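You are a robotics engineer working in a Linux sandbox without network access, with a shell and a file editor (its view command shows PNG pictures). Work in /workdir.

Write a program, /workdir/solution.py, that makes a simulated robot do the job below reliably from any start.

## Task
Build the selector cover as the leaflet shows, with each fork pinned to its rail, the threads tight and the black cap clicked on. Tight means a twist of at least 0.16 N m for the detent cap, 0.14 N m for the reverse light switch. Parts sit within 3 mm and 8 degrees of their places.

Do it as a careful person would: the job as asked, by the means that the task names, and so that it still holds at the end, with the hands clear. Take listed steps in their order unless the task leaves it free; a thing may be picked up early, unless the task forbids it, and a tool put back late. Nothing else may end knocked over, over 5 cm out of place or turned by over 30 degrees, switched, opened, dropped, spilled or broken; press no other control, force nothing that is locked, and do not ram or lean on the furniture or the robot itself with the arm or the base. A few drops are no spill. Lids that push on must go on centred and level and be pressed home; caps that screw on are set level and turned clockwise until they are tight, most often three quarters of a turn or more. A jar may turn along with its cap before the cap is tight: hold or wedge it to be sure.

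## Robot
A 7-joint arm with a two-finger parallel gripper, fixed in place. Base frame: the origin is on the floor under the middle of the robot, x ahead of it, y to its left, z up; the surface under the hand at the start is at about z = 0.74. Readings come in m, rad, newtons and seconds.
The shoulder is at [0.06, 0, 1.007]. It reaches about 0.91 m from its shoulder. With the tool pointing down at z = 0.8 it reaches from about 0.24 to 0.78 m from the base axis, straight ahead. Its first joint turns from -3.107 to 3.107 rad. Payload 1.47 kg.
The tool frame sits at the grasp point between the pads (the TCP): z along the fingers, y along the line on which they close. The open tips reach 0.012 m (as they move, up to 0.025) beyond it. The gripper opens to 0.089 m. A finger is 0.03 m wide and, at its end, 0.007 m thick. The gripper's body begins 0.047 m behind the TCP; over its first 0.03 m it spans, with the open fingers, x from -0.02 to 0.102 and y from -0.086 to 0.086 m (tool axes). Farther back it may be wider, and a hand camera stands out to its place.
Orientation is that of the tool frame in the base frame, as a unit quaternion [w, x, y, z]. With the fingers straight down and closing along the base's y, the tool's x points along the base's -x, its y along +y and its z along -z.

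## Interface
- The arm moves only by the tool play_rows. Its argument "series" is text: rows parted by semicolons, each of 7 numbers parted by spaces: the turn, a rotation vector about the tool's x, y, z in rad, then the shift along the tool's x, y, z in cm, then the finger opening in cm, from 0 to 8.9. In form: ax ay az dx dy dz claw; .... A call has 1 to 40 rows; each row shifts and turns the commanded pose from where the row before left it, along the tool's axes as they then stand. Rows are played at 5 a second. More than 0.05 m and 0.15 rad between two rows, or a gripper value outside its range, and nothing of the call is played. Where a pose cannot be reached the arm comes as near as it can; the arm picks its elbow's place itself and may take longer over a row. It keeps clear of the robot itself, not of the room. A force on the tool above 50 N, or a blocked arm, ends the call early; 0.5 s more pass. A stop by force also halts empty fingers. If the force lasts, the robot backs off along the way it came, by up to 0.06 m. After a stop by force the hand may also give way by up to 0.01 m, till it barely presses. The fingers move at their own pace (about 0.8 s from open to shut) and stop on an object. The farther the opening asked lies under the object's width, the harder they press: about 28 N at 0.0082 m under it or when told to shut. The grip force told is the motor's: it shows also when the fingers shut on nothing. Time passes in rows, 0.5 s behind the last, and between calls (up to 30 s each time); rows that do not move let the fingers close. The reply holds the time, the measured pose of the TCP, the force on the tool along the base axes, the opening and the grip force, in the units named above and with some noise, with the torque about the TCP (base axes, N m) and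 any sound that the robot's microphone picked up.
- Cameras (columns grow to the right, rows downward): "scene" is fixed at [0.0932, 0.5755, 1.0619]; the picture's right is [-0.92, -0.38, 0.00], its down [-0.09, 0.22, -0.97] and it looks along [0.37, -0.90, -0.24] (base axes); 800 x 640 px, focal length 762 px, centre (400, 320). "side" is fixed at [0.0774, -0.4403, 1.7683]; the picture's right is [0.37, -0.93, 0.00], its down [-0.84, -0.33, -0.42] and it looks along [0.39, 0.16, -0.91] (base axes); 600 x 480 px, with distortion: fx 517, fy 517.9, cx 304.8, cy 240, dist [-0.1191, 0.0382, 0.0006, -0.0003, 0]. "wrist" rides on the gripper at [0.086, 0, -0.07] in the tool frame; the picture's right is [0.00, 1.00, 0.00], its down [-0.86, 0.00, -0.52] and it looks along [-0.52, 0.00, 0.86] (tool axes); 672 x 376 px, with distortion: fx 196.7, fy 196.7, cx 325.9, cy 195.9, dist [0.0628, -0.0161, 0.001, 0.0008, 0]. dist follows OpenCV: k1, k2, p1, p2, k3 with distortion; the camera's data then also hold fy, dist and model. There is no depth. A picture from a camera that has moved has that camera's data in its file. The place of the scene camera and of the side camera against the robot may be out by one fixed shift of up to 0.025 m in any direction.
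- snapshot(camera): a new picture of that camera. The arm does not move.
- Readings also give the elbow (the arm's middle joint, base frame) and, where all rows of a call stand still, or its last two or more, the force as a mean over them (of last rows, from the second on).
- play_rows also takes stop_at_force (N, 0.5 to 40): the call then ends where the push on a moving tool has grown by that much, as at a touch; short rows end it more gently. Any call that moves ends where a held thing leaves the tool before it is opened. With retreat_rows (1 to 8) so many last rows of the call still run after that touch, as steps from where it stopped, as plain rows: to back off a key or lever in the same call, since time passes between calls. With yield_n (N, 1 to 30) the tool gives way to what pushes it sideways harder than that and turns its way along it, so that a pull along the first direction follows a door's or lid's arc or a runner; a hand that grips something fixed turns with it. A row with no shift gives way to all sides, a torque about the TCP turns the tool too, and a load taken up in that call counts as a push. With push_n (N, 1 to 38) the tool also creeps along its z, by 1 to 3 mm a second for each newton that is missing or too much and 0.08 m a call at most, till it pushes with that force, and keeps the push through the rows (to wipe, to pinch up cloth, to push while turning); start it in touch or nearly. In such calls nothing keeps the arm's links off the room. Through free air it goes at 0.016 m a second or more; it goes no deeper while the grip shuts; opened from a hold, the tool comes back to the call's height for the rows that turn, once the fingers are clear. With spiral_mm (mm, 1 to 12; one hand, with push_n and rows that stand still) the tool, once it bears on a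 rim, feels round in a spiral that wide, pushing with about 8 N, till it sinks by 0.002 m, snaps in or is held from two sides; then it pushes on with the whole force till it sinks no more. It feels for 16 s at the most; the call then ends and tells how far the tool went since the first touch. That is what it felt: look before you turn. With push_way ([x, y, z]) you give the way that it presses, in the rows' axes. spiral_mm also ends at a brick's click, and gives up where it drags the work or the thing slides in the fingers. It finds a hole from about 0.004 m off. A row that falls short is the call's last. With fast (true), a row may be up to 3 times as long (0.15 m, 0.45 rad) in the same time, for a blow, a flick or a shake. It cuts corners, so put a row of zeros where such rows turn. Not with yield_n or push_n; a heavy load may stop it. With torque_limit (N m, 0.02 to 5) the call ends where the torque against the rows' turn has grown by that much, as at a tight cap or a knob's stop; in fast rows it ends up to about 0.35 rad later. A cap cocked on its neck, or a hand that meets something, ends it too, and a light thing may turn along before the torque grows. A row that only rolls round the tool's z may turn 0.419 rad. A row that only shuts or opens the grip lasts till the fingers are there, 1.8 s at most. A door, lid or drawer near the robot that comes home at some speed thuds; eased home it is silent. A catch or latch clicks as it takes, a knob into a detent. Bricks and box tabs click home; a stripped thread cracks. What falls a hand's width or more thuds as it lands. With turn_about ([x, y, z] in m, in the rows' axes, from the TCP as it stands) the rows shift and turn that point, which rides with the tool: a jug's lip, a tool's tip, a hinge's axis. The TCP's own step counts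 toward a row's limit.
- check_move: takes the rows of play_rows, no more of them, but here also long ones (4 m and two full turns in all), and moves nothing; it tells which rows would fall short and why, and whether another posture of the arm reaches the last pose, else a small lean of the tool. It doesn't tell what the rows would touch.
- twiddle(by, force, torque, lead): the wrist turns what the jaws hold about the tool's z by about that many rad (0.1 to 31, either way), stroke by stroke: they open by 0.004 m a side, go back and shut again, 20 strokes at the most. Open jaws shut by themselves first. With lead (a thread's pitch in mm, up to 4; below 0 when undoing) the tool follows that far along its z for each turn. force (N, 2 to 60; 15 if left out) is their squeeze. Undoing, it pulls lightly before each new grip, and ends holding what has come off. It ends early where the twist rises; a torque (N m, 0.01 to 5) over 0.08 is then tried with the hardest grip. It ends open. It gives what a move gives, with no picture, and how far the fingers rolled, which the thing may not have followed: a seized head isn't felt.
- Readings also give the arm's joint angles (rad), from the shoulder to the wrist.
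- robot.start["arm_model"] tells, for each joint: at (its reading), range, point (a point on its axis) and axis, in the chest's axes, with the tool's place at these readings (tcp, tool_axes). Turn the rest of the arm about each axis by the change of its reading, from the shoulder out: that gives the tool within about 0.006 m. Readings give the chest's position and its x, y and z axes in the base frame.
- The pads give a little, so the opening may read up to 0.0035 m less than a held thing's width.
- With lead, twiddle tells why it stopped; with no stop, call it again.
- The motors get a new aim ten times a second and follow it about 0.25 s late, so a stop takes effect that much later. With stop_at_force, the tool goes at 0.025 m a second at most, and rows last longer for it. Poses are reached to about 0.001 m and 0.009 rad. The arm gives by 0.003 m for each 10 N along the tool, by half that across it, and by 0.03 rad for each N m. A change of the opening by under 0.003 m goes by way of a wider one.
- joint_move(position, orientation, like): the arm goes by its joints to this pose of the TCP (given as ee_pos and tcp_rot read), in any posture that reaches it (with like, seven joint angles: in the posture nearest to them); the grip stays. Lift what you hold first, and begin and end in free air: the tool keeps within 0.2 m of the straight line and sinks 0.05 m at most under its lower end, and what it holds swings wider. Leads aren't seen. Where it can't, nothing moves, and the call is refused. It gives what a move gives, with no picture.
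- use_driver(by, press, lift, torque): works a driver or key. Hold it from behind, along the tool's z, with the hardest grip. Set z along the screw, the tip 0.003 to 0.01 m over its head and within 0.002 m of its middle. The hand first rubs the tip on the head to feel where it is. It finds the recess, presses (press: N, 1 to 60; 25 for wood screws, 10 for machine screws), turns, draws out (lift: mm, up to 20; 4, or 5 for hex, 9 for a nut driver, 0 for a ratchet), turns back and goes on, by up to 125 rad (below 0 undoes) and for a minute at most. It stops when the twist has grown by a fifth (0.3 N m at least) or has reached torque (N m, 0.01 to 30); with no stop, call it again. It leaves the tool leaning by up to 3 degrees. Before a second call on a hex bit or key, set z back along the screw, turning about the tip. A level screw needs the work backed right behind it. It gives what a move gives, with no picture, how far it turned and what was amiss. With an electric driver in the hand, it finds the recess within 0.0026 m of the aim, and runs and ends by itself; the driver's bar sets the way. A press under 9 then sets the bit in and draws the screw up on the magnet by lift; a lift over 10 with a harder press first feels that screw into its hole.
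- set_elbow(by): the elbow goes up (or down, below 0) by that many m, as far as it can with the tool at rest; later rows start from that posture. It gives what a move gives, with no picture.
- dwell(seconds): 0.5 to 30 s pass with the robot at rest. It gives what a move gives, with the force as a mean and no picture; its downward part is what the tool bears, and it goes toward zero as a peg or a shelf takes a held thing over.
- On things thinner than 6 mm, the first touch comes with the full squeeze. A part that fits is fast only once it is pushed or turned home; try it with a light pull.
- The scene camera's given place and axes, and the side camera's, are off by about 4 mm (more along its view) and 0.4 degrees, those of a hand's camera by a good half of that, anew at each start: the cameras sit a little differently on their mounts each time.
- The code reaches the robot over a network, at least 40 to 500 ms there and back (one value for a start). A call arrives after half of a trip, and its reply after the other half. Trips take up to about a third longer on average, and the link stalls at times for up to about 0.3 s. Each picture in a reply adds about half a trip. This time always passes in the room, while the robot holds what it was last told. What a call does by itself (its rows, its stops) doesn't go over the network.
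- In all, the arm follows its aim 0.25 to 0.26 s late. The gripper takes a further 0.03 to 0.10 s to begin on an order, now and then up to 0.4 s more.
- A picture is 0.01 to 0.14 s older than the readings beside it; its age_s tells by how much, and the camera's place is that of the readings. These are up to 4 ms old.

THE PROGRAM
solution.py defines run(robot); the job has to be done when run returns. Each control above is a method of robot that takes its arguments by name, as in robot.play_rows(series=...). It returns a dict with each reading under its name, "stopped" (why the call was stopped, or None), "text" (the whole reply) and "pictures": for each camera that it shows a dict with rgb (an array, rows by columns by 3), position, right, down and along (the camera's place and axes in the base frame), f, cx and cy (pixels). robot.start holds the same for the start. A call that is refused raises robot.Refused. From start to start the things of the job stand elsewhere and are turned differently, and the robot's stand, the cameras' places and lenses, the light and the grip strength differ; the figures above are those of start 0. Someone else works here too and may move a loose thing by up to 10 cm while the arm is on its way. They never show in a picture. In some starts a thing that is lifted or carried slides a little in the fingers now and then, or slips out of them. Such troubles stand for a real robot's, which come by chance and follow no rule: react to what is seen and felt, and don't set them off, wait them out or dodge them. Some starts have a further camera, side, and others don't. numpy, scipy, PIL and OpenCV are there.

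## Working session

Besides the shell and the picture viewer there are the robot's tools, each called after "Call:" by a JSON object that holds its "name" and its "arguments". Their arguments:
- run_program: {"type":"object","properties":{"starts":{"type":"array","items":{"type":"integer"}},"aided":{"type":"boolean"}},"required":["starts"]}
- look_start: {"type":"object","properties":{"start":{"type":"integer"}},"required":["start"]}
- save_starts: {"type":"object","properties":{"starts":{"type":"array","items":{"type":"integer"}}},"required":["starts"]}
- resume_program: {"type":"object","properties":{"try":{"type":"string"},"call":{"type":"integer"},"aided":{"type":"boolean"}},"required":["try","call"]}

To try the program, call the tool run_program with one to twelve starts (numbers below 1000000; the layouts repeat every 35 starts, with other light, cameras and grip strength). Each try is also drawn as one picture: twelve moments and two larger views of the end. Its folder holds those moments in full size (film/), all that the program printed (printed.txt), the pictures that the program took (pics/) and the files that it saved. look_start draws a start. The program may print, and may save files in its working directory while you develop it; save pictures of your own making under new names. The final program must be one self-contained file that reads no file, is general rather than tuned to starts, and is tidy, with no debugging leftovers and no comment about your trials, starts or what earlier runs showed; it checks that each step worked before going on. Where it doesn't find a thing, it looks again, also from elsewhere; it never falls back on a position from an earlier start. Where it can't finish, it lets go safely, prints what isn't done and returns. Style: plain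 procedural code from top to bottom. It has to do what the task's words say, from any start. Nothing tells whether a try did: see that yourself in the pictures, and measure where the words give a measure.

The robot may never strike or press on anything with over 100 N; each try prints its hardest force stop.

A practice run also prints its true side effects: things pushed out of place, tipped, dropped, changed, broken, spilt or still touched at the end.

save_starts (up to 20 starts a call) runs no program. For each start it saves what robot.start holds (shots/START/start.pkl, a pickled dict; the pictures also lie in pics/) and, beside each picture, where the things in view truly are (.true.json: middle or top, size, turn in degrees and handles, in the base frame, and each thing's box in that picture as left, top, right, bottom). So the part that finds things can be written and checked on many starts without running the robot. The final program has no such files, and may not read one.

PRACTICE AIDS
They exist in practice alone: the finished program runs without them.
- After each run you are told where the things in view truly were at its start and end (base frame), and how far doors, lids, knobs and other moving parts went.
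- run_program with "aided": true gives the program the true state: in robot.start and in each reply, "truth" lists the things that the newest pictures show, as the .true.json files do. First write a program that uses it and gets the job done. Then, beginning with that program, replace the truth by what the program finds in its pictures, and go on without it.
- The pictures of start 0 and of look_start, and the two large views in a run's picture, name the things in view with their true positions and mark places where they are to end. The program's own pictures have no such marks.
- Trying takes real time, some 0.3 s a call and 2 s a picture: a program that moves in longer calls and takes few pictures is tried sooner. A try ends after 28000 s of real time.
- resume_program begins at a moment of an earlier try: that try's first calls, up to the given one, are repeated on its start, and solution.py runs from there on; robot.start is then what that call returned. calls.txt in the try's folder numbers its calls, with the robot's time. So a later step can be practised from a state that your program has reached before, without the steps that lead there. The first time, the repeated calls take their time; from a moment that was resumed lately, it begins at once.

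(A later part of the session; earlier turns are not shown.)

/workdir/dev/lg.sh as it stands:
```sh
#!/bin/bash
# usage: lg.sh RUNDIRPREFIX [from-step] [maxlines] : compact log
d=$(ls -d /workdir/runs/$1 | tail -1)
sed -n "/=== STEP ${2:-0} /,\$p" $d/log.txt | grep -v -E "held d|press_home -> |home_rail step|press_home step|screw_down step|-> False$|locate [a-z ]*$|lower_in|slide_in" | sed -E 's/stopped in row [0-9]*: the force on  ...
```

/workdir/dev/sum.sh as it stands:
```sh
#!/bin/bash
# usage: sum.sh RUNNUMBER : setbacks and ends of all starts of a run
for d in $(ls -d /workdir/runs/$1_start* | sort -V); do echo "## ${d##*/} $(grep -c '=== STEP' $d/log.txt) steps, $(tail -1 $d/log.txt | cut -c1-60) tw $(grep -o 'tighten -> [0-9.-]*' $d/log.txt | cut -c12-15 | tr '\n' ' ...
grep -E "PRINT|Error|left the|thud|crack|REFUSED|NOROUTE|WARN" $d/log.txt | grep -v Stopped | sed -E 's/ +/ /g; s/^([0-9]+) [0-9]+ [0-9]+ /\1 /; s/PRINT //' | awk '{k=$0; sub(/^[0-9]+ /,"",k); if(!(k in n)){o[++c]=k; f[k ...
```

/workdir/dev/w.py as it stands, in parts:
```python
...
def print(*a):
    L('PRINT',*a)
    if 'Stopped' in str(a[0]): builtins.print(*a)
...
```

Call:
{"name": "run_program", "arguments": {"starts": [4,8,9,10,11,12,13,14,15,16], "aided": true}}

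```text
start 4: the program ran to its end; ended at 1566 s after 936 calls; force stops 1, the hardest at 50 N; side effects: none; picture: runs/027_start4/film.png
truly, at the start (base frame, m): selector cover middle [0.611, 0.355, 0.771], turned -44.0 degrees; big shift fork middle [0.366, 0.262, 0.771], turned -26.0 degrees; selector rail middle [0.334, 0.531, 0.758], turned -102.0 degrees; fork pin middle [0.523, 0.499, 0.757], turned -10.0 degrees; detent plunger middle [0.264, 0.468, 0.769], turned 28.0 degrees; detent spring middle [0.274, 0.415, 0.758], turned -124.0 degrees; small shift fork middle [0.855, 0.137, 0.778], turned 174.0 degrees; selector rail middle [0.522, 0.074, 0.748], turned 42.0 degrees; fork pin middle [0.598, 0.225, 0.757], turned -157.0 degrees; detent plunger middle [0.769, -0.029, 0.769], turned -146.0 degrees; detent spring middle [0.806, 0.009, 0.758], turned -89.0 degrees; interlock plunger middle [0.508, 0.573, 0.747], turned 2.0 degrees; detent cap middle [0.277, 0.352, 0.759], turned -91.0 degrees; detent cap middle [0.498, 0.252, 0.759], turned 11.0 degrees; reverse light switch middle [0.753, 0.117, 0.77], turned -148.0 degrees; breather cap middle [0.572, 0.089, 0.752], turned 34.0 degrees
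truly, at the end (base frame, m): selector cover middle [0.583, 0.353, 0.771], turned -47.0 degrees; big shift fork middle [0.551, 0.371, 0.799], turned -47.0 degrees; selector rail middle [0.552, 0.371, 0.78], turned -47.0 degrees; fork pin middle [0.591, 0.314, 0.787], turned 20.0 degrees; detent plunger middle [0.595, 0.412, 0.803], turned -167.0 degrees; small shift fork middle [0.598, 0.321, 0.796], turned -46.0 degrees; selector rail middle [0.599, 0.322, 0.78], turned -47.0 degrees; fork pin middle [0.544, 0.364, 0.787], turned -159.0 degrees; detent plunger middle [0.642, 0.363, 0.803], turned 68.0 degrees; interlock plunger middle [0.545, 0.317, 0.78], turned -47.0 degrees; detent cap middle [0.596, 0.412, 0.813], turned -83.0 degrees; detent cap middle [0.642, 0.363, 0.813], turned 80.0 degrees; reverse light switch middle [0.493, 0.393, 0.78], turned 11.0 degrees; breather cap middle [0.616, 0.262, 0.774], turned 58.0 degrees; second grey parts board middle [0.733, 0.1, 0.753], turned -47.0 degrees; selector leaflet middle [0.864, 0.449, 0.873], turned -60.0 degrees

start 8: the program ran to its end; ended at 545 s after 380 calls; force stops 0; side effects: none; picture: runs/027_start8/film.png
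truly, at the start (base frame, m): selector cover middle [0.536, 0.281, 0.771], turned -45.0 degrees; big shift fork middle [0.416, 0.334, 0.77], turned -121.0 degrees; selector rail middle [0.416, 0.515, 0.748], turned 84.0 degrees; fork pin middle [0.462, 0.431, 0.757], turned 87.0 degrees; detent plunger middle [0.203, 0.291, 0.759], turned -160.0 degrees; detent spring middle [0.279, 0.277, 0.758], turned 87.0 degrees; small shift fork middle [0.489, -0.012, 0.768], turned -145.0 degrees; selector rail middle [0.628, -0.074, 0.758], turned -145.0 degrees; fork pin middle [0.724, 0.102, 0.756], turned -149.0 degrees; detent plunger middle [0.682, 0.23, 0.759], turned 115.0 degrees; detent spring middle [0.466, 0.168, 0.748], turned -83.0 degrees; interlock plunger middle [0.173, 0.374, 0.757], turned 142.0 degrees; detent cap middle [0.387, 0.152, 0.759], turned -90.0 degrees; detent cap middle [0.45, 0.047, 0.759], turned 56.0 degrees; reverse light switch middle [0.657, 0.171, 0.77], turned 9.0 degrees; breather cap middle [0.762, -0.104, 0.747], turned -128.0 degrees
truly, at the end (base frame, m): selector cover middle [0.536, 0.281, 0.771], turned -45.0 degrees; big shift fork middle [0.448, 0.335, 0.772], turned -97.0 degrees; selector rail middle [0.416, 0.515, 0.748], turned 84.0 degrees; fork pin middle [0.462, 0.431, 0.757], turned 87.0 degrees; detent plunger middle [0.203, 0.291, 0.759], turned -160.0 degrees; detent spring middle [0.279, 0.277, 0.758], turned 87.0 degrees; small shift fork middle [0.489, -0.012, 0.768], turned -145.0 degrees; selector rail middle [0.628, -0.074, 0.758], turned -145.0 degrees; fork pin middle [0.724, 0.102, 0.756], turned -149.0 degrees; detent plunger middle [0.682, 0.23, 0.759], turned 115.0 degrees; detent spring middle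 [0.466, 0.168, 0.748], turned -83.0 degrees; interlock plunger middle [0.173, 0.374, 0.757], turned 142.0 degrees; detent cap middle [0.387, 0.152, 0.759], turned -90.0 degrees; detent cap middle [0.45, 0.047, 0.759], turned 56.0 degrees; reverse light switch middle [0.657, 0.171, 0.77], turned 9.0 degrees; breather cap middle [0.762, -0.104, 0.747], turned -128.0 degrees
Stopped: the big fork could not be fitted. Not done: big fork, small fork, rail, rail, pin, pin, interlock, plunger, plunger, spring, spring, cap, cap, switch, breather.

start 9: the program ran to its end; ended at 771 s after 486 calls; force stops 0; side effects: none; picture: runs/027_start9/film.png
truly, at the start (base frame, m): selector cover middle [0.473, 0.216, 0.771], turned -44.0 degrees; big shift fork middle [0.527, 0.359, 0.771], turned 122.0 degrees; selector rail middle [0.152, 0.525, 0.754], turned 81.0 degrees; fork pin middle [0.317, 0.264, 0.757], turned -134.0 degrees; detent plunger middle [0.566, 0.401, 0.759], turned 138.0 degrees; detent spring middle [0.48, 0.387, 0.748], turned 1.0 degrees; small shift fork middle [0.799, 0.217, 0.768], turned 73.0 degrees; selector rail middle [0.759, -0.076, 0.755], turned -92.0 degrees; fork pin middle [0.655, -0.078, 0.757], turned -56.0 degrees; detent plunger middle [0.618, 0.154, 0.759], turned -120.0 degrees; detent spring middle [0.827, 0.078, 0.758], turned 32.0 degrees; interlock plunger middle [0.34, 0.521, 0.765], turned 4.0 degrees; detent cap middle [0.446, 0.369, 0.754], turned 58.0 degrees; detent cap middle [0.592, -0.062, 0.759], turned -152.0 degrees; reverse light switch middle [0.749, 0.271, 0.76], turned -94.0 degrees; breather cap middle [0.642, 0.192, 0.747], turned 122.0 degrees
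truly, at the end (base frame, m): selector cover middle [0.471, 0.215, 0.771], turned -44.0 degrees; big shift fork middle [0.439, 0.231, 0.799], turned -44.0 degrees; selector rail middle [0.447, 0.141, 0.779], turned -43.0 degrees; fork pin middle [0.317, 0.264, 0.757], turned -134.0 degrees; detent plunger middle [0.566, 0.401, 0.759], turned 138.0 degrees; detent spring middle [0.48, 0.387, 0.748], turned 1.0 degrees; small shift fork middle [0.487, 0.182, 0.798], turned -44.0 degrees; selector rail middle [0.44, 0.232, 0.78], turned -44.0 degrees; fork pin middle [0.655, -0.078, 0.757], turned -56.0 degrees; detent plunger middle [0.618, 0.154, 0.759], turned -120.0 degrees; detent spring middle [0.826, 0.078, 0.758], turned 31.0 degrees; interlock plunger middle [0.34, 0.521, 0.765], turned 4.0 degrees; detent cap middle [0.446, 0.369, 0.754], turned 58.0 degrees; detent cap middle [0.592, -0.062, 0.759], turned -152.0 degrees; reverse light switch middle [0.749, 0.271, 0.76], turned -94.0 degrees; breather cap middle [0.642, 0.192, 0.747], turned 122.0 degrees
Stopped: the rail could not be fitted. Not done: rail, pin, pin, interlock, plunger, plunger, spring, spring, cap, cap, switch, breather.

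start 10: the program ran to its end; ended at 5271 s after 2778 calls; force stops 3, the hardest at 50 N; side effects: none; picture: runs/027_start10/film.png
truly, at the start (base frame, m): selector cover middle [0.392, 0.461, 0.771], turned -45.0 degrees; big shift fork middle [0.255, 0.59, 0.781], turned -60.0 degrees; selector rail middle [0.023, 0.681, 0.756], turned 134.0 degrees; fork pin middle [0.308, 0.339, 0.757], turned 143.0 degrees; detent plunger middle [0.232, 0.731, 0.759], turned -69.0 degrees; detent spring middle [0.142, 0.596, 0.758], turned -94.0 degrees; small shift fork middle [0.602, 0.159, 0.778], turned 89.0 degrees; selector rail middle [0.393, 0.174, 0.748], turned 132.0 degrees; fork pin middle [0.289, 0.418, 0.757], turned 17.0 degrees; detent plunger middle [0.342, 0.375, 0.759], turned 136.0 degrees; detent spring middle [0.643, 0.094, 0.748], turned -43.0 degrees; interlock plunger middle [0.211, 0.441, 0.747], turned 64.0 degrees; detent cap middle [0.114, 0.752, 0.769], turned -4.0 degrees; detent cap middle [0.518, 0.035, 0.754], turned 169.0 degrees; reverse light switch middle [0.4, 0.295, 0.76], turned -78.0 degrees; breather cap middle [0.578, 0.419, 0.747], turned 122.0 degrees
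truly, at the end (base frame, m): selector cover middle [0.392, 0.461, 0.771], turned -45.0 degrees; big shift fork middle [0.361, 0.477, 0.799], turned -45.0 degrees; selector rail middle [0.41, 0.43, 0.78], turned -45.0 degrees; fork pin middle [0.402, 0.421, 0.787], turned 89.0 degrees; detent plunger middle [0.404, 0.52, 0.803], turned 179.0 degrees; detent spring middle [0.143, 0.596, 0.758], turned -85.0 degrees; small shift fork middle [0.409, 0.429, 0.796], turned -45.0 degrees; selector rail middle [0.362, 0.478, 0.78], turned 135.0 degrees; fork pin middle [0.354, 0.47, 0.787], turned 73.0 degrees; detent plunger middle [0.451, 0.472, 0.803], turned 10.0 degrees; detent spring middle [0.404, 0.519, 0.82], turned -36.0 degrees; interlock plunger middle [0.354, 0.424, 0.78], turned 135.0 degrees; detent cap middle [0.114, 0.752, 0.769], turned -5.0 degrees; detent cap middle [0.518, 0.035, 0.754], turned 169.0 degrees; reverse light switch middle [0.4, 0.295, 0.76], turned -78.0 degrees; breather cap middle [0.578, 0.419, 0.747], turned 122.0 degrees
Stopped: the spring could not be fitted. Not done: spring, cap, cap, switch, breather.

start 11: the program ran to its end; ended at 743 s after 438 calls; force stops 0; side effects: none; picture: runs/027_start11/film.png
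truly, at the start (base frame, m): selector cover middle [0.532, -0.275, 0.771], turned -173.0 degrees; big shift fork middle [0.583, -0.091, 0.771], turned -179.0 degrees; selector rail middle [0.325, 0.122, 0.756], turned -104.0 degrees; fork pin middle [0.294, 0.026, 0.757], turned -29.0 degrees; detent plunger middle [0.613, -0.02, 0.759], turned -80.0 degrees; detent spring middle [0.559, 0.037, 0.748], turned 121.0 degrees; small shift fork middle [0.305, -0.398, 0.768], turned 177.0 degrees; selector rail middle [0.333, -0.571, 0.757], turned 11.0 degrees; fork pin middle [0.461, -0.623, 0.756], turned -99.0 degrees; detent plunger middle [0.29, -0.437, 0.759], turned -176.0 degrees; detent spring middle [0.586, -0.461, 0.748], turned -167.0 degrees; interlock plunger middle [0.456, 0.067, 0.757], turned 76.0 degrees; detent cap middle [0.387, 0.058, 0.769], turned -88.0 degrees; detent cap middle [0.507, -0.403, 0.769], turned 110.0 degrees; reverse light switch middle [0.35, -0.248, 0.76], turned 125.0 degrees; breather cap middle [0.273, -0.486, 0.747], turned 175.0 degrees
truly, at the end (base frame, m): selector cover middle [0.532, -0.275, 0.771], turned -173.0 degrees; big shift fork middle [0.564, -0.26, 0.799], turned -173.0 degrees; selector rail middle [0.558, -0.214, 0.78], turned -173.0 degrees; fork pin middle [0.294, 0.026, 0.757], turned -29.0 degrees; detent plunger middle [0.613, -0.02, 0.759], turned -80.0 degrees; detent spring middle [0.559, 0.037, 0.748], turned 121.0 degrees; small shift fork middle [0.496, -0.269, 0.796], turned -173.0 degrees; selector rail middle [0.618, 0.049, 0.748], turned 155.0 degrees; fork pin middle [0.461, -0.623, 0.756], turned -99.0 degrees; detent plunger middle [0.29, -0.437, 0.759], turned -176.0 degrees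; detent spring middle [0.586, -0.461, 0.748], turned -167.0 degrees; interlock plunger middle [0.456, 0.067, 0.757], turned 76.0 degrees; detent cap middle [0.387, 0.058, 0.769], turned -88.0 degrees; detent cap middle [0.507, -0.403, 0.769], turned 110.0 degrees; reverse light switch middle [0.35, -0.248, 0.76], turned 125.0 degrees; breather cap middle [0.273, -0.486, 0.747], turned 175.0 degrees
Stopped: the rail could not be fitted. Not done: rail, rail, pin, pin, interlock, plunger, plunger, spring, spring, cap, cap, switch, breather.

start 12: the program ran to its end; ended at 1654 s after 998 calls; force stops 0; side effects: none; picture: runs/027_start12/film.png
truly, at the start (base frame, m): selector cover middle [0.534, 0.224, 0.771], turned -139.0 degrees; big shift fork middle [0.743, 0.274, 0.771], turned 130.0 degrees; selector rail middle [0.306, 0.362, 0.754], turned -140.0 degrees; fork pin middle [0.581, 0.119, 0.757], turned 59.0 degrees; detent plunger middle [0.216, 0.475, 0.759], turned 159.0 degrees; detent spring middle [0.452, 0.439, 0.758], turned 75.0 degrees; small shift fork middle [0.552, 0.047, 0.768], turned -21.0 degrees; selector rail middle [0.673, -0.055, 0.748], turned 44.0 degrees; fork pin middle [0.726, -0.043, 0.756], turned -150.0 degrees; detent plunger middle [0.795, -0.013, 0.769], turned -15.0 degrees; detent spring middle [0.688, 0.306, 0.748], turned 139.0 degrees; interlock plunger middle [0.339, 0.247, 0.747], turned 165.0 degrees; detent cap middle [0.575, 0.491, 0.759], turned -125.0 degrees; detent cap middle [0.663, 0.349, 0.759], turned -92.0 degrees; reverse light switch middle [0.904, 0.172, 0.76], turned 148.0 degrees; breather cap middle [0.605, 0.103, 0.748], turned -112.0 degrees
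truly, at the end (base frame, m): selector cover middle [0.534, 0.224, 0.771], turned -139.0 degrees; big shift fork middle [0.552, 0.254, 0.799], turned -139.0 degrees; selector rail middle [0.553, 0.253, 0.78], turned -139.0 degrees; fork pin middle [0.546, 0.262, 0.787], turned 40.0 degrees; detent plunger middle [0.541, 0.163, 0.803], turned 44.0 degrees; small shift fork middle [0.501, 0.21, 0.796], turned -139.0 degrees; selector rail middle [0.502, 0.209, 0.78], turned -139.0 degrees; fork pin middle [0.494, 0.217, 0.787], turned 32.0 degrees; detent plunger middle [0.592, 0.209, 0.803], turned -165.0 degrees; interlock plunger middle [0.499, 0.264, 0.78], turned 41.0 degrees; detent cap middle [0.541, 0.163, 0.813], turned 22.0 degrees; detent cap middle [0.592, 0.208, 0.813], turned 36.0 degrees; reverse light switch middle [0.576, 0.311, 0.78], turned 60.0 degrees; breather cap middle [0.605, 0.103, 0.748], turned -112.0 degrees; second grey parts board middle [0.773, 0.059, 0.753], turned -45.0 degrees
Stopped: the breather could not be fitted. Not done: breather.

start 13: the program ran to its end; ended at 1746 s after 1137 calls; force stops 0; side effects: none; picture: runs/027_start13/film.png
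truly, at the start (base frame, m): selector cover middle [0.571, 0.317, 0.771], turned -45.0 degrees; big shift fork middle [0.497, 0.419, 0.771], turned -133.0 degrees; selector rail middle [0.316, 0.245, 0.748], turned 70.0 degrees; fork pin middle [0.283, 0.434, 0.756], turned -26.0 degrees; detent plunger middle [0.473, 0.245, 0.759], turned 83.0 degrees; detent spring middle [0.407, 0.443, 0.758], turned -47.0 degrees; small shift fork middle [0.785, 0.211, 0.768], turned 32.0 degrees; selector rail middle [0.801, -0.077, 0.748], turned -121.0 degrees; fork pin middle [0.598, -0.003, 0.752], turned 131.0 degrees; detent plunger middle [0.516, 0.229, 0.759], turned 161.0 degrees; detent spring middle [0.443, 0.111, 0.748], turned 86.0 degrees; interlock plunger middle [0.381, 0.483, 0.757], turned -48.0 degrees; detent cap middle [0.361, 0.434, 0.769], turned -161.0 degrees; detent cap middle [0.696, -0.013, 0.769], turned -112.0 degrees; reverse light switch middle [0.815, 0.159, 0.752], turned 142.0 degrees; breather cap middle [0.593, 0.153, 0.747], turned 132.0 degrees
truly, at the end (base frame, m): selector cover middle [0.571, 0.317, 0.771], turned -45.0 degrees; big shift fork middle [0.54, 0.333, 0.799], turned -46.0 degrees; selector rail middle [0.54, 0.334, 0.78], turned -45.0 degrees; fork pin middle [0.532, 0.326, 0.787], turned -123.0 degrees; detent plunger middle [0.63, 0.328, 0.803], turned -102.0 degrees; detent spring middle [0.631, 0.328, 0.82], turned -30.0 degrees; small shift fork middle [0.588, 0.285, 0.796], turned -45.0 degrees; selector rail middle [0.589, 0.286, 0.78], turned -45.0 degrees; fork pin middle [0.581, 0.278, 0.787], turned 93.0 degrees; detent plunger middle [0.582, 0.376, 0.803], turned 57.0 degrees; interlock plunger middle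 [0.534, 0.28, 0.78], turned 135.0 degrees; detent cap middle [0.631, 0.328, 0.813], turned 34.0 degrees; detent cap middle [0.583, 0.376, 0.813], turned 61.0 degrees; reverse light switch middle [0.816, 0.16, 0.752], turned 151.0 degrees; breather cap middle [0.593, 0.153, 0.747], turned 132.0 degrees; second grey parts board middle [0.711, 0.075, 0.753], turned -50.0 degrees
Stopped: the switch could not be fitted. Not done: switch, breather.

start 14: the program ran to its end; ended at 3526 s after 2229 calls; force stops 0; side effects: none; picture: runs/027_start14/film.png
truly, at the start (base frame, m): selector cover middle [0.434, 0.439, 0.771], turned -128.0 degrees; big shift fork middle [0.174, 0.379, 0.761], turned -114.0 degrees; selector rail middle [0.103, 0.652, 0.754], turned 88.0 degrees; fork pin middle [0.22, 0.65, 0.756], turned 121.0 degrees; detent plunger middle [0.287, 0.548, 0.769], turned -31.0 degrees; detent spring middle [0.277, 0.385, 0.748], turned -149.0 degrees; small shift fork middle [0.686, 0.293, 0.768], turned -171.0 degrees; selector rail middle [0.689, -0.012, 0.748], turned 168.0 degrees; fork pin middle [0.474, 0.326, 0.757], turned -120.0 degrees; detent plunger middle [0.742, 0.07, 0.759], turned -156.0 degrees; detent spring middle [0.362, 0.144, 0.748], turned -46.0 degrees; interlock plunger middle [0.306, 0.234, 0.747], turned -99.0 degrees; detent cap middle [0.216, 0.319, 0.759], turned -89.0 degrees; detent cap middle [0.413, 0.13, 0.759], turned -26.0 degrees; reverse light switch middle [0.579, 0.008, 0.76], turned 172.0 degrees; breather cap middle [0.509, 0.263, 0.752], turned -150.0 degrees
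truly, at the end (base frame, m): selector cover middle [0.434, 0.439, 0.771], turned -128.0 degrees; big shift fork middle [0.446, 0.473, 0.799], turned -127.0 degrees; selector rail middle [0.447, 0.472, 0.78], turned 52.0 degrees; fork pin middle [0.438, 0.478, 0.787], turned 74.0 degrees; detent plunger middle [0.494, 0.436, 0.803], turned 180.0 degrees; detent spring middle [0.495, 0.436, 0.82], turned 148.0 degrees; small shift fork middle [0.405, 0.419, 0.796], turned -128.0 degrees; selector rail middle [0.406, 0.419, 0.78], turned -128.0 degrees; fork pin middle [0.397, 0.426, 0.787], turned 123.0 degrees; detent plunger middle [0.453, 0.382, 0.803], turned 109.0 degrees; detent spring middle [0.362, 0.144, 0.748], turned -46.0 degrees; interlock plunger middle [0.392, 0.473, 0.78], turned 52.0 degrees; detent cap middle [0.216, 0.319, 0.759], turned -89.0 degrees; detent cap middle [0.413, 0.13, 0.759], turned -26.0 degrees; reverse light switch middle [0.579, 0.008, 0.76], turned 172.0 degrees; breather cap middle [0.509, 0.263, 0.752], turned -151.0 degrees
Stopped: the spring could not be fitted. Not done: spring, cap, cap, switch, breather.

start 15: the program ran to its end; ended at 2781 s after 1798 calls; force stops 0; side effects: none; picture: runs/027_start15/film.png
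truly, at the start (base frame, m): selector cover middle [0.28, 0.528, 0.771], turned 0.0 degrees; big shift fork middle [0.283, 0.403, 0.771], turned -160.0 degrees; selector rail middle [-0.018, 0.382, 0.761], turned 10.0 degrees; fork pin middle [0.148, 0.266, 0.757], turned -130.0 degrees; detent plunger middle [-0.17, 0.427, 0.759], turned 49.0 degrees; detent spring middle [0.033, 0.498, 0.758], turned -90.0 degrees; small shift fork middle [0.291, 0.318, 0.768], turned 116.0 degrees; selector rail middle [0.634, 0.447, 0.763], turned 3.0 degrees; fork pin middle [0.546, 0.318, 0.757], turned 16.0 degrees; detent plunger middle [0.51, 0.584, 0.746], turned 4.0 degrees; detent spring middle [0.546, 0.401, 0.758], turned 9.0 degrees; interlock plunger middle [0.125, 0.453, 0.757], turned 48.0 degrees; detent cap middle [0.106, 0.333, 0.769], turned -84.0 degrees; detent cap middle [0.541, 0.484, 0.769], turned 95.0 degrees; reverse light switch middle [0.443, 0.288, 0.752], turned 3.0 degrees; breather cap middle [0.642, 0.321, 0.752], turned 115.0 degrees
truly, at the end (base frame, m): selector cover middle [0.28, 0.528, 0.771], turned 0.0 degrees; big shift fork middle [0.246, 0.517, 0.799], turned 0.0 degrees; selector rail middle [0.246, 0.519, 0.78], turned 0.0 degrees; fork pin middle [0.467, 0.424, 0.771], turned 100.0 degrees; detent plunger middle [-0.17, 0.427, 0.759], turned 49.0 degrees; detent spring middle [0.033, 0.498, 0.758], turned -90.0 degrees; small shift fork middle [0.314, 0.517, 0.796], turned -1.0 degrees; selector rail middle [0.314, 0.519, 0.78], turned 0.0 degrees; fork pin middle [0.245, 0.508, 0.787], turned 110.0 degrees; detent plunger middle [0.51, 0.584, 0.746], turned 4.0 degrees; detent spring middle [0.546, 0.401, 0.758], turned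 9.0 degrees; interlock plunger middle [0.125, 0.453, 0.757], turned 48.0 degrees; detent cap middle [0.106, 0.333, 0.769], turned -84.0 degrees; detent cap middle [0.54, 0.484, 0.769], turned 95.0 degrees; reverse light switch middle [0.443, 0.288, 0.752], turned 3.0 degrees; breather cap middle [0.642, 0.321, 0.752], turned 115.0 degrees
Stopped: the pin could not be fitted. Not done: pin, interlock, plunger, plunger, spring, spring, cap, cap, switch, breather.

start 16: the program ran to its end; ended at 2023 s after 1442 calls; force stops 0; side effects: none; picture: runs/027_start16/film.png
truly, at the start (base frame, m): selector cover middle [0.505, 0.31, 0.771], turned -47.0 degrees; big shift fork middle [0.334, 0.308, 0.761], turned 160.0 degrees; selector rail middle [0.249, 0.489, 0.758], turned -159.0 degrees; fork pin middle [0.228, 0.246, 0.757], turned 100.0 degrees; detent plunger middle [0.112, 0.54, 0.759], turned 30.0 degrees; detent spring middle [0.12, 0.362, 0.748], turned 11.0 degrees; small shift fork middle [0.404, 0.202, 0.768], turned 40.0 degrees; selector rail middle [0.729, -0.108, 0.753], turned -125.0 degrees; fork pin middle [0.73, 0.044, 0.756], turned 99.0 degrees; detent plunger middle [0.529, 0.137, 0.759], turned 74.0 degrees; detent spring middle [0.67, 0.054, 0.758], turned 179.0 degrees; interlock plunger middle [0.138, 0.412, 0.757], turned -38.0 degrees; detent cap middle [0.433, 0.477, 0.759], turned 147.0 degrees; detent cap middle [0.471, 0.131, 0.754], turned -132.0 degrees; reverse light switch middle [0.709, 0.239, 0.76], turned 92.0 degrees; breather cap middle [0.699, 0.168, 0.747], turned 137.0 degrees
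truly, at the end (base frame, m): selector cover middle [0.505, 0.31, 0.771], turned -46.0 degrees; big shift fork middle [0.474, 0.327, 0.799], turned -47.0 degrees; selector rail middle [0.521, 0.278, 0.78], turned -46.0 degrees; fork pin middle [0.513, 0.271, 0.787], turned 78.0 degrees; detent plunger middle [0.518, 0.369, 0.803], turned 131.0 degrees; small shift fork middle [0.52, 0.278, 0.796], turned -47.0 degrees; selector rail middle [0.475, 0.328, 0.78], turned -46.0 degrees; fork pin middle [0.466, 0.32, 0.787], turned 79.0 degrees; interlock plunger middle [0.466, 0.274, 0.78], turned -46.0 degrees; detent cap middle [0.518, 0.369, 0.813], turned -96.0 degrees; detent cap middle [0.564, 0.32, 0.813], turned 65.0 degrees; reverse light switch middle [0.415, 0.349, 0.78], turned 35.0 degrees; breather cap middle [0.539, 0.219, 0.775], turned 92.0 degrees; second grey parts board middle [0.631, 0.058, 0.753], turned -45.0 degrees; selector leaflet middle [0.724, 0.467, 0.873], turned -42.0 degrees; first grey parts board middle [0.238, 0.455, 0.753], turned -43.0 degrees
```

```bash
cd /workdir; bash dev/sum.sh 027
```

```text
## 027_start4 15 steps, 936 1566 139  END mem 275.74 tw 0.24 0.25 0.21 
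   367 interlock: there is no way to grip the interlock x2
   410 interlock: the cover is not where it was 
   503 spring: the spring has swung between the fingers 
## 027_start8 1 steps, 380 545 116  END mem 302.908 tw 
   274 big fork: the big fork does not go into its seat 
   310 HEARD ['stopped in row 1: the held thing left the tool; the commanded pose is now the measured one'] 
   310 big fork: the big fork slipped out of the fingers 
   320 big fork: there is no way to grip the big fork x8
## 027_start9 4 steps, 486 771 108  END mem 294.384 tw 
   308 HEARD ['stopped in row 1: the held thing left the tool; the commanded pose is now the measured one'] 
   308 rail: the rail slipped out of the fingers x4
   327 rail: the rail is no longer where it was x3
   347 rail: the fingers did not close on the rail x3
   408 HEARD ['stopped in row 8: the held thing left the tool; the commanded pose is now the measured one'] x3
## 027_start10 11 steps, 2778 5270 797  END mem 301.868 tw 
   13 REFUSED joint_move it found no way there; nothing moved 
   338 rail: the plunger does not go into its socket x2
   1048 spring: no spring is in sight x10
## 027_start11 3 steps, 438 742 149  END mem 280.916 tw 
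   208 rail: the cover is not where it was x10
## 027_start12 15 steps, 998 1654 157  END mem 268.832 tw 0.24 0.27 0.22 
   923 breather: there is no way to grip the breather x10
## 027_start13 14 steps, 1137 1746 214  END mem 303.396 tw 0.25 0.24 
   203 big fork: the big fork does not go into its seat 
   797 spring: the spring has swung between the fingers 
   1061 switch: there is no way to grip the switch x10
## 027_start14 11 steps, 2229 3526 664  END mem 300.184 tw 
   526 HEARD ['stopped in row 11: the held thing left the tool; the commanded pose is now the measured one'] 
   526 plunger: the plunger slipped out of the fingers x2
   670 plunger: the plunger has swung between the fingers 
   713 HEARD ['heard: thud'] 
   715 HEARD ['stopped in row 1: the held thing left the tool; the commanded pose is now the measured one'] 
   725 plunger: there is no way to grip the plunger 
   806 spring: the spring has swung between the fingers 
   1006 spring: no spring is in sight x10
## 027_start15 6 steps, 1798 2781 671  END mem 305.856 tw 
   14 REFUSED joint_move it found no way there; nothing moved x92
   139 HEARD ['stopped in row 1: the held thing left the tool; the commanded pose is now the measured one'] 
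   139 small fork: the small fork slipped out of the fingers 
   417 pin: the pin has swung between the fingers 
   587 pin: no pin is in sight x9
## 027_start16 15 steps, 1442 2023 204  END mem 295.884 tw 0.23 0.22 0.08 0.19 
   290 rail: the rail does not go through its fork 
   385 pin: the pin has swung between the fingers x2
   490 NOROUTE [ 1.67 0.5 0.83 -0.87 0.56 -2.14] [ 0.66 0.5 0.85 0.09 -0.51 -2.98] 
   490 pin: there is no clear way for the arm 
   695 spring: the spring has swung between the fingers 
   854 cap: the cover is not where it was x2
```

```bash
cd /workdir; bash dev/lg.sh 027_start4 6 34; grep -n "STOP" runs/027_start4/log.txt runs/027_start10/log.txt | grep -v "changed by as much" | cut -c1-200
```

```text
355 616 93 === STEP 6 interlock
367 635 95 locate -> <interlock [478 650 747.] tilt 90 m0.74>
367 635 95 next_move -> <plan cinf lift 0.0 hold [0 0 47.12] r[119.56 134.56 0 ]>
367 635 95 PRINT interlock: there is no way to grip the interlock
367 635 95 recover
375 646 95 locate -> <interlock [478 650 747.] tilt 90 m0.73>
375 646 96 next_move -> <plan cinf lift 0.0 hold [0 0 47.12] r[119.79 134.35 0 ]>
375 646 96 PRINT interlock: there is no way to grip the interlock
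375 646 96 recover
383 656 96 locate -> <interlock [478 650 747.] tilt 90 m0.75>
383 656 98 next_move -> <plan c7.1 lift 0.0 hold [7.09 0 42.21] r[-80.69 -113.99 33.42]>
383 656 98 pick_up
385 665 98 STOP force F [1.4, -0.3, 0.8] left 1.3
386 667 98 shut_on -> w 14.1 f 19 F [-0.2, 0.0, 0.5]
401 693 99 STOP force F [-0.6, -0.3, 0.9] left 2.3
401 693 99 feel -> True tool [-5.31 -60.01 64.6 ] F [-0.23 -0.63 0.9 ]
410 706 100 PRINT interlock: the cover is not where it was
410 706 100 recover
412 709 100 refind_cover
418 716 103 cover moved [-19.29 -21.02 -0 ] r[-0 -0 -3.28]
428 732 104 inspect -> [-0.93 0.31 1.24] r[1.08 -0.27 -55.57]
428 732 104 === STEP 7 plunger
435 741 105 locate -> <plunger [264 469 749.] tilt 1 m0.64>
435 741 106 next_move -> <plan c0.3 lift 0.5 hold [0 0 43.07] r[103.39 147.35 0 ]>
435 741 106 pick_up
439 752 107 shut_on -> w 12.1 f 19 F [-0.1, -0.1, -0.3]
450 772 107 feel -> False tool [-33.12 48.86 88 ] F [-0.72 0.4 -0.5 ]
457 781 108 inspect -> [0.12 0.16 -0.05] r[0.21 -0.29 -159.52]
457 781 108 === STEP 8 plunger
463 791 108 locate -> <plunger [769 -29 749.] tilt 0 m0.61>
463 791 109 next_move -> <plan c0.6 lift 0.5 hold [0 -0 43.07] r[171.87 -53.48 0 ]>
463 791 109 pick_up
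468 800 110 shut_on -> w 11.9 f 24 F [0.6, -0.8, 0.1]
478 819 110 feel -> False tool [34.95 50.31 87.1 ] F [-0.77 -0.24 0.8 ]
runs/027_start10/log.txt:266:1598 3085 454   STOP stopped in row 3: the force on the tool passed its limit at  F [-0.4, 0.0, 0.1] left 259.2
runs/027_start10/log.txt:281:1985 3803 561   STOP stopped in row 3: the force on the tool passed its limit at  F [-0.7, -0.8, 0.7] left 265.1
runs/027_start10/log.txt:303:2563 4870 728   STOP stopped in row 3: the force on the tool passed its limit at  F [-0.7, -0.5, -0.7] left 265.4
```

```bash
cd /workdir; grep -h "held d" runs/027_start*/log.txt | wc -l; python - <<'E'
import pickle,glob,numpy as np,re
for d in sorted(glob.glob('/workdir/runs/027_start*'),key=lambda s:int(s.split('start')[1])):
    name=None
    for l in open(d+'/log.txt'):
        m=re.search(r'pick_up <([a-z ]+) ',l)
        if m: name=m.group(1)
        if 'held d' in l:
            m=re.search(r'held d \[(.*?)\] sw (\S+) ev (\S+) alt (\S+) (\(.*?\))(?: TRUE \[(.*?)\] tilt (\S+) vs (\S+))?',l)
            dd=np.array(m.group(1).split(),float);tr=np.array(m.group(6).split(),float) if m.group(6) else np.zeros(3)
            if np.linalg.norm(dd)>1.5 or np.linalg.norm(tr)>2.0 or float(m.group(4))>6 or abs(float(m.group(2)))>3: print(d.split('start')[1],name,re.sub(r' +',' ',l.strip()).replace('held d','')[:130])
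E
```

```text
148
4 small fork 124 230 62  [ 0.1 -0.1 0.4] sw 0.2 ev 89 alt +7 (2.5,) TRUE [-0.5 0.3 1.9] tilt 0 vs 0
4 interlock 395 681 99  [-0.3 -0. 0. ] sw -0.0 ev 22 alt +9 (2.5,) TRUE [-0.9 -0.5 -0.2] tilt 161 vs 90
4 plunger 475 812 110  [ 0.2 -0. 0.3] sw -0.2 ev 12 alt +8 (1, -7) TRUE [-0.7 -0.2 -0.5] tilt 1 vs 0
4 spring 503 857 113  [-0.4 -0. 1.9] sw -30.0 ev -5 alt +15 (1, -25) TRUE [ 0.7 -0. -2.1] tilt 2 vs 30
4 spring 511 870 114  [ 0.1 -0. 0. ] sw 0.1 ev 20 alt +3 (1, 15) TRUE [ 0.6 0. -3.6] tilt 32 vs 0
4 cap 599 1007 124  [-0.5 -0. -0.3] sw 0.2 ev 65 alt +12 (1, 7) TRUE [ 0.7 0.2 -0.3] tilt 1 vs 0
4 cap 691 1166 130  [-0.2 -0.1 0.2] sw 0.5 ev 60 alt +7 (2.5,) TRUE [ 1.2 0.6 -0.4] tilt 1 vs 1
4 breather 911 1526 137  [ 0.1 -0. 0.2] sw 0.0 ev 4 alt +15 (1, -25) TRUE [ 0.3 0.1 -1.2] tilt 4 vs 0
9 rail 275 447 89  [0.1 0.2 8.8] sw -0.5 ev -17 alt +99 (8,) TRUE [-0.4 0.3 -5.6] tilt 3 vs 4
10 plunger 347 690 98  [ 0.3 -0. 0.4] sw -0.3 ev 22 alt +8 (2.5,) TRUE [-0.2 0.3 -0.8] tilt 0 vs 0
10 pin 553 1076 115  [-0.1 -0. -0. ] sw 0.0 ev -3 alt +13 (1, -15) TRUE [ 0.2 0.1 -0.7] tilt 1 vs 0
10 spring 834 1622 202  [-0.4 -0. -0.4] sw -0.0 ev 4 alt +9 (1, -15) TRUE [0.8 0.3 0.2] tilt 11 vs 0
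12 big fork 89 176 61  [-0.2 0. 0. ] sw -0.0 ev 125 alt +11 (5,) TRUE [ 0.2 0.2 -0.3] tilt 0 vs 0
12 spring 492 853 97  [-0.4 -0. -0.4] sw 0.1 ev 9 alt +10 (1, -15) TRUE [-0.4 0.3 1. ] tilt 2 vs 0
12 cap 527 905 101  [ 0.2 -0. 0.5] sw 0.3 ev 73 alt +12 (2.5,) TRUE [ 0.7 0.5 -1.1] tilt 1 vs 0
13 rail 464 717 110  [ 1.6 0.1 -0.1] sw -0.2 ev 9 alt +76 (2.5,) TRUE [-0. 0.3 -1.3] tilt 90 vs 90
13 pin 544 843 118  [-0.2 0.1 -0.1] sw -0.0 ev 37 alt +9 (1, 7) TRUE [-1.2 0.1 -0.9] tilt 92 vs 90
13 pin 575 893 122  [0.1 0. 0.1] sw -0.0 ev 51 alt +9 (1, -7) TRUE [-0.3 -0.3 -1.1] tilt 0 vs 0
13 pin 648 1002 132  [-0.1 0. -0. ] sw 0.0 ev 24 alt +11 (2.5,) TRUE [-0.2 -0.1 -0.4] tilt 1 vs 0
13 spring 770 1177 144  [-0.2 0. -0.2] sw 0.0 ev 9 alt +10 (1, -37) TRUE [-0.2 0.5 -0.7] tilt 3 vs 0
13 spring 797 1215 147  [-0.1 0. 1. ] sw -27.6 ev -1 alt +16 (1, -25) TRUE [-0.6 -1.1 -0.7] tilt 2 vs 28
13 spring 834 1267 151  [-0.1 -0. -0.1] sw 0.0 ev 7 alt +15 (1, -25) TRUE [ 0.1 -0.2 -0.6] tilt 1 vs 0
14 plunger 296 502 107  [-0.1 0. -0.1] sw 0.0 ev 0 alt +9 (1, -7) TRUE [-0.2 0.6 -0.3] tilt 1 vs 0
14 pin 403 700 122  [ 0.2 -0.1 0.2] sw 0.0 ev 23 alt +8 (1, -7) TRUE [-0.9 -0.2 -0.7] tilt 0 vs 0
14 pin 463 790 128  [-0.3 -0. -0.2] sw 0.1 ev 17 alt +7 (1, 7) TRUE [ 0.4 0.1 -0.7] tilt 1 vs 0
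14 plunger 670 1113 185  [0.3 0. 0.6] sw -15.4 ev -14 alt +15 (1, -15) TRUE [5.7 0.2 3.4] tilt 176 vs 16
14 plunger 677 1127 186  [ 0.2 -0. 0.2] sw -0.0 ev -4 alt +2 (1, -7) TRUE [ 5.5 -1. 3.4] tilt 161 vs 0
14 plunger 745 1242 203  [0. 0. 0.1] sw -0.0 ev 16 alt +12 (1, -7) TRUE [ 2.9 -0.2 -2.6] tilt 88 vs 90
14 spring 806 1335 209  [0.2 0. 1.2] sw -31.3 ev 2 alt +21 (1, -37) TRUE [ 0.5 -0.1 -3.1] tilt 2 vs 31
14 spring 813 1342 210  [-0. -0. -0.1] sw 0.2 ev 21 alt +2 (2.5,) TRUE [-0.3 -0.1 -2.8] tilt 33 vs 0
14 spring 841 1387 213  [-0. -0. -0.1] sw 0.0 ev 1 alt +7 (1, -7) TRUE [ 1.1 0.1 -0.3] tilt 178 vs 0
15 small fork 169 287 106  [-0.1 0. 2.2] sw -2.0 ev 41 alt +28 (1, -7) TRUE [ 0.7 -0.2 0.1] tilt 3 vs 2
15 rail 241 391 112  [ 0.3 -0. 0.2] sw -0.7 ev 39 alt +7 (5,) TRUE [ 0.2 0.2 -0.8] tilt 0 vs 1
15 pin 382 639 126  [0.2 0. 0.3] sw -0.1 ev 2 alt +7 (1, -15) TRUE [-0.2 -0.3 -0.4] tilt 1 vs 0
15 pin 417 691 128  [-4.8 0. -0.1] sw -21.9 ev -5 alt +17 (1, -25) TRUE [ 4.6 0.4 -0.3] tilt 2 vs 22
15 pin 424 698 130  [ 0. -0. -0.1] sw 0.1 ev 8 alt +4 (1, 15) TRUE [ 4.1 -0.5 -0.2] tilt 23 vs 0
16 big fork 106 181 98  [-1.8 0.1 1.7] sw 0.6 ev 88 alt +17 (1, 7) TRUE [ 1.3 -0.2 -1.4] tilt 0 vs 1
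16 rail 256 392 113  [0. 0.2 1.9] sw -2.6 ev 56 alt +17 (1, -7) TRUE [ 0. -0.2 -2.2] tilt 1 vs 3
16 rail 299 443 115  [-0.4 0.1 -0.2] sw 2.8 ev 14 alt +27 (2.5,) TRUE [-0.1 0.2 -2.5] tilt 4 vs 2
16 pin 385 595 122  [-3.4 0. 0.3] sw -15.7 ev -1 alt +16 (1, -15) TRUE [ 3.6 0.1 -0.7] tilt 1 vs 16
16 pin 392 602 123  [-0.1 0. -0.1] sw 0.0 ev 14 alt +1 (1, 15) TRUE [ 3. 0.3 -0.9] tilt 16 vs 0
16 pin 431 655 126  [ 2.9 0.1 -3.2] sw 14.3 ev 8 alt +23 (1, 15) TRUE [ 0.7 -0.3 -0.2] tilt 25 vs 14
16 pin 558 845 142  [-0. 0. 0.] sw 0.0 ev 3 alt +14 (1, -15) TRUE [ 1.5 -0.2 -1.7] tilt 7 vs 0
16 spring 695 1030 155  [0.2 0. 1.8] sw -18.5 ev -2 alt +16 (1, -15) TRUE [ 0.8 -0.2 -1.2] tilt 2 vs 18
16 spring 726 1074 159  [-0. 0. -0.] sw 0.0 ev -1 alt +8 (1, -25) TRUE [ 0.2 -0.5 -0.9] tilt 2 vs 0
16 spring 759 1121 163  [-0. -0. 0.] sw -0.1 ev 3 alt +12 (1, -7) TRUE [ 1.3 0.6 -0.9] tilt 3 vs 0
16 spring 788 1154 163  [ 0. -0. 0.1] sw -0.1 ev 3 alt +12 (1, -50) TRUE [ 1.1 0.5 -1.3] tilt 3 vs 0
16 spring 817 1186 164  [ 0. -0. 0.1] sw -0.1 ev 4 alt +11 (1, -7) TRUE [ 1.1 -0.2 -0.4] tilt 3 vs 0
16 cap 873 1264 174  [-1.9 0. 2.7] sw 1.7 ev 35 alt +19 (5,) TRUE [ 1.2 0.3 -2.1] tilt 88 vs 92
16 cap 921 1336 184  [-0.1 -0. 0.1] sw -0.0 ev 26 alt +13 (2.5,) TRUE [ 0.8 -0.3 -0. ] tilt 88 vs 90
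16 cap 951 1377 188  [-0.6 0. -0.1] sw 0.2 ev 31 alt +11 (1, -7) TRUE [-0.3 -0. 0.2] tilt 1 vs 0
16 breather 1417 1987 203  [-0.2 0. -0.2] sw -0.0 ev -12 alt +15 (1, -70) TRUE [1.2 0. 0.3] tilt 4 vs 0
```

```bash
cd /workdir; bash dev/lg.sh 027_start8 0 62
```

```text
84 113 59 === STEP 0 big fork
110 182 67 survey 0.4000
170 248 108 survey -> missing [] leads 113 mem 302
176 287 108 locate -> <big fork [392 349 757.] tilt 67 m0.42>
176 287 108 next_move -> <plan c1.2 lift 0.0 hold [1.8 0 35.19] r[110.4 -110.4 -29.58]>
176 287 108 pick_up
183 300 109 shut_on -> w 24.0 f 19 F [-1.5, -0.6, 0.5]
196 320 109 STOP force F [-0.2, -0.1, 0.7] left 5.8
196 320 109 feel -> True tool [-35.55 -27.16 62.7 ] F [-0.07 -0.21 0.7 ]
203 330 109 wiggle -> True n7 [[-33.9, -27.5, 60.6, 2.2, 2.0, 2.9]]
204 331 109 STOP force F [1.8, -0.1, -0.8] left 4.1
204 331 109 feel -> True tool [-34 -27.44 60.7 ] F [1.34 1.2 -0.8 ]
219 352 109 wiggle -> False n15 [[-34.5, -27.1, 60.9, 4.5, 0.8, 2.5]]
233 368 110 STOP force F [1.1, -0.8, 1.6] left 5.1
233 368 110 feel -> True tool [-33.68 -25.73 62.3 ] F [1.34 0.21 1.6 ]
248 388 110 wiggle -> False n15 [[-34.3, -26.7, 60.8, 3.0, -1.8, 2.6]]
259 399 110 STOP force F [0.0, 0.8, 0.5] left 6.3
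259 399 110 feel -> True tool [-34.63 -27.83 62.8 ] F [-0.57 0.57 0.5 ]
274 420 111 wiggle -> False n15 [[-33.9, -26.7, 60.9, 2.8, -0.8, 4.2]]
274 420 111 PRINT big fork: the big fork does not go into its seat
274 420 111 recover
275 421 111 put_aside
275 421 111 set_down <plan c0.4 lift 0.0 hold [0.58 0.16 35.34] r[111.73 -111.45 -27.65]>
289 440 112 STOP force F [0.3, 1.0, 0.1] left 2.3
289 440 112 feel -> True tool [-214.87 -32.87 41.4 ] F [-0.5 0.92 0.1 ]
299 453 112 locate -> <big fork [351 398 750.] tilt 1 m0.60>
299 453 112 next_move -> <plan c2.2 lift 0.0 hold [-15 -0 32.06] r[127.28 -127.28 -0 ]>
299 453 112 pick_up
306 465 113 shut_on -> w 24.2 f 20 F [0.0, 0.3, 1.0]
310 472 113 HEARD ['stopped in row 1: the held thing left the tool; the commanded pose is now the measured one']
310 473 113 PRINT big fork: the big fork slipped out of the fingers
310 473 113 recover
320 484 113 locate -> <big fork [502 297 719.] tilt 0 m0.60>
320 484 113 next_move -> <plan cinf lift 14.6 hold [6 0 34.06] r[127.28 127.28 0 ]>
320 484 113 PRINT big fork: there is no way to grip the big fork
320 484 113 recover
328 493 113 locate -> <big fork [502 297 719.] tilt 0 m0.60>
328 493 114 next_move -> <plan cinf lift 14.6 hold [6 0 34.06] r[127.28 127.28 0 ]>
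328 493 114 PRINT big fork: there is no way to grip the big fork
328 493 114 recover
337 502 114 locate -> <big fork [502 297 719.] tilt 0 m0.60>
337 502 114 next_move -> <plan cinf lift 14.6 hold [6 0 34.06] r[127.28 127.28 0 ]>
337 502 114 PRINT big fork: there is no way to grip the big fork
337 502 114 recover
345 510 114 locate -> <big fork [502 297 719.] tilt 0 m0.60>
345 510 114 next_move -> <plan cinf lift 14.6 hold [6 0 34.06] r[127.28 127.28 0 ]>
345 510 114 PRINT big fork: there is no way to grip the big fork
345 510 114 recover
353 518 115 locate -> <big fork [502 297 719.] tilt 0 m0.60>
353 518 115 next_move -> <plan cinf lift 14.6 hold [6 0 34.06] r[127.28 127.28 0 ]>
353 518 115 PRINT big fork: there is no way to grip the big fork
353 518 115 recover
361 526 115 locate -> <big fork [502 297 719.] tilt 0 m0.60>
361 526 115 next_move -> <plan cinf lift 14.6 hold [6 0 34.06] r[127.28 127.28 0 ]>
361 526 115 PRINT big fork: there is no way to grip the big fork
361 526 115 recover
369 534 116 locate -> <big fork [502 297 719.] tilt 0 m0.60>
369 534 116 next_move -> <plan cinf lift 14.6 hold [6 0 34.06] r[127.28 127.28 0 ]>
369 534 116 PRINT big fork: there is no way to grip the big fork
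369 534 116 recover
377 542 116 locate -> <big fork [502 297 719.] tilt 0 m0.60>
377 542 116 next_move -> <plan cinf lift 14.6 hold [6 0 34.06] r[127.28 127.28 0 ]>
```

```bash
cd /workdir; bash dev/lg.sh 027_start15 1 12; echo; bash dev/lg.sh 027_start9 2 50
```

```text
124 216 98 === STEP 1 small fork
130 224 99 locate -> <small fork [291 318 740.] tilt 0 m0.55>
130 224 99 next_move -> <plan c0.5 lift 0.0 hold [-7.17 0 35.14] r[119.27 -119.27 -15.7 ]>
130 224 99 pick_up
137 237 99 shut_on -> w 24.0 f 27 F [-0.8, -0.7, 2.4]
139 239 99 HEARD ['stopped in row 1: the held thing left the tool; the commanded pose is now the measured one']
139 240 99 PRINT small fork: the small fork slipped out of the fingers
139 240 99 recover
155 261 104 locate -> <small fork [282 348 752.] tilt 78 m0.49>
155 261 106 next_move -> <plan c6.1 lift 0.4 hold [-12.12 -0 26.21] r[-155.88 -0 -90 ]>
155 261 106 pick_up
162 276 106 shut_on -> w 38.0 f 28 F [-0.4, 0.3, 0.4]

167 274 74 === STEP 2 rail
167 274 74 clear_corridor [406 194 780.] tilt 0
179 290 75 locate -> <rail [757 -129 752.] tilt 91 m0.62>
179 290 77 next_move -> <plan c0.6 lift 0.0 hold [-23 0 18.07] r[-68.87 -68.87 -69.54]>
179 290 77 pick_up
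186 303 77 shut_on -> w 11.6 f 19 F [-0.6, 0.2, 1.6]
201 332 78 feel -> False tool [-34.18 -83.26 60.1 ] F [1.26 -0.46 -1.7 ]
207 339 78 inspect -> [0.85 -44.01 -0.12] r[0.45 -88.82 0.13]
219 357 79 inspect -> [-0.62 -44.12 -0.71] r[0.39 -44.13 -0.48]
234 376 80 inspect -> [-0.01 -43.62 -0.58] r[0.27 -0.57 0.19]
234 376 80 poke <rail [376 162 779.] tilt 1 m0.62> [358.6 144.31 775.3 ] [689.65 724.14 -0 ] 0.0436 7
240 386 80 STOP force F [-0.3, -0.4, -0.3] left 45.4
240 386 80 feel -> True tool [-35.04 -138.25 60.1 ] F [0.06 -0.5 -0.3 ]
241 393 81 F [-1.1, -1.1, -0.2]
241 393 81 SPIRAL [-37.08 -100.01 62.2 ] ['the tool went since the first touch: [0.0246, 0.0293, 0.0025]'] stopped in row 3: it sank and bea
243 394 81 poke -> 0.0001
249 401 81 inspect -> [0.45 -0.14 0.12] r[-0.04 0.18 -0.01]
249 401 81 home_rail -> True
249 401 81 === STEP 3 rail
249 401 81 clear_corridor [455 147 780.] tilt 0
262 420 86 locate -> <rail [204 516 759.] tilt 4 m0.39>
262 420 88 next_move -> <plan c0.2 lift 0.0 hold [-23 0 18.07] r[125.45 125.45 -3.95]>
262 420 88 pick_up
268 436 88 shut_on -> w 11.6 f 17 F [0.7, 0.0, 0.4]
281 459 89 STOP force F [-0.3, -1.0, -3.1] left 65.0
281 459 89 feel -> True tool [33.51 -148.36 66.2 ] F [0.47 -0.93 -3.1 ]
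284 463 89 STOP force F [-0.1, 0.3, -2.3] left 63.7
284 463 89 feel -> True tool [34.43 -148.45 66 ] F [-0.28 0.15 -2.3 ]
287 466 89 STOP force F [3.0, 2.3, -3.8] left 66.7
287 466 89 feel -> True tool [33.59 -150.91 68.3 ] F [0.59 3.73 -3.8 ]
290 470 89 STOP force F [4.7, 4.4, -5.9] left 59.4
290 470 89 feel -> True tool [33.72 -145.68 64.7 ] F [0.37 6.43 -5.9 ]
293 474 89 STOP force F [1.6, 2.8, -4.6] left 57.8
293 474 89 feel -> True tool [34.23 -144.91 65.5 ] F [-0.77 3.13 -4.6 ]
296 478 89 STOP force F [1.0, 1.7, -3.9] left 57.0
296 478 89 feel -> True tool [33.53 -144.75 65.7 ] F [-0.45 1.92 -3.9 ]
299 481 89 STOP force F [0.7, -0.9, -2.9] left 59.5
299 481 89 feel -> True tool [34.62 -146.34 67 ] F [1.13 -0.17 -2.9 ]
302 488 89 STOP force F [1.3, 0.6, -6.3] left 32.8
302 488 89 feel -> True tool [33.07 -120.76 63.9 ] F [0.53 1.33 -6.3 ]
305 495 89 STOP force F [1.6, 2.5, -7.4] left 7.2
305 495 89 feel -> True tool [34.1 -93.84 65 ] F [-0.56 2.91 -7.4 ]
308 496 89 HEARD ['stopped in row 1: the held thing left the tool; the commanded pose is now the measured one']
308 497 89 PRINT rail: the rail slipped out of the fingers
308 497 89 recover
310 499 89 clear_corridor [455 147 780.] tilt 0
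325 516 90 locate -> <rail [413 106 750.] tilt 4 m0.39>
325 516 91 next_move -> <plan c0.4 lift 0.0 hold [23 0 18.07] r[-125.48 125.48 3.89]>
325 516 91 pick_up
327 524 91 PRINT rail: the rail is no longer where it was
```

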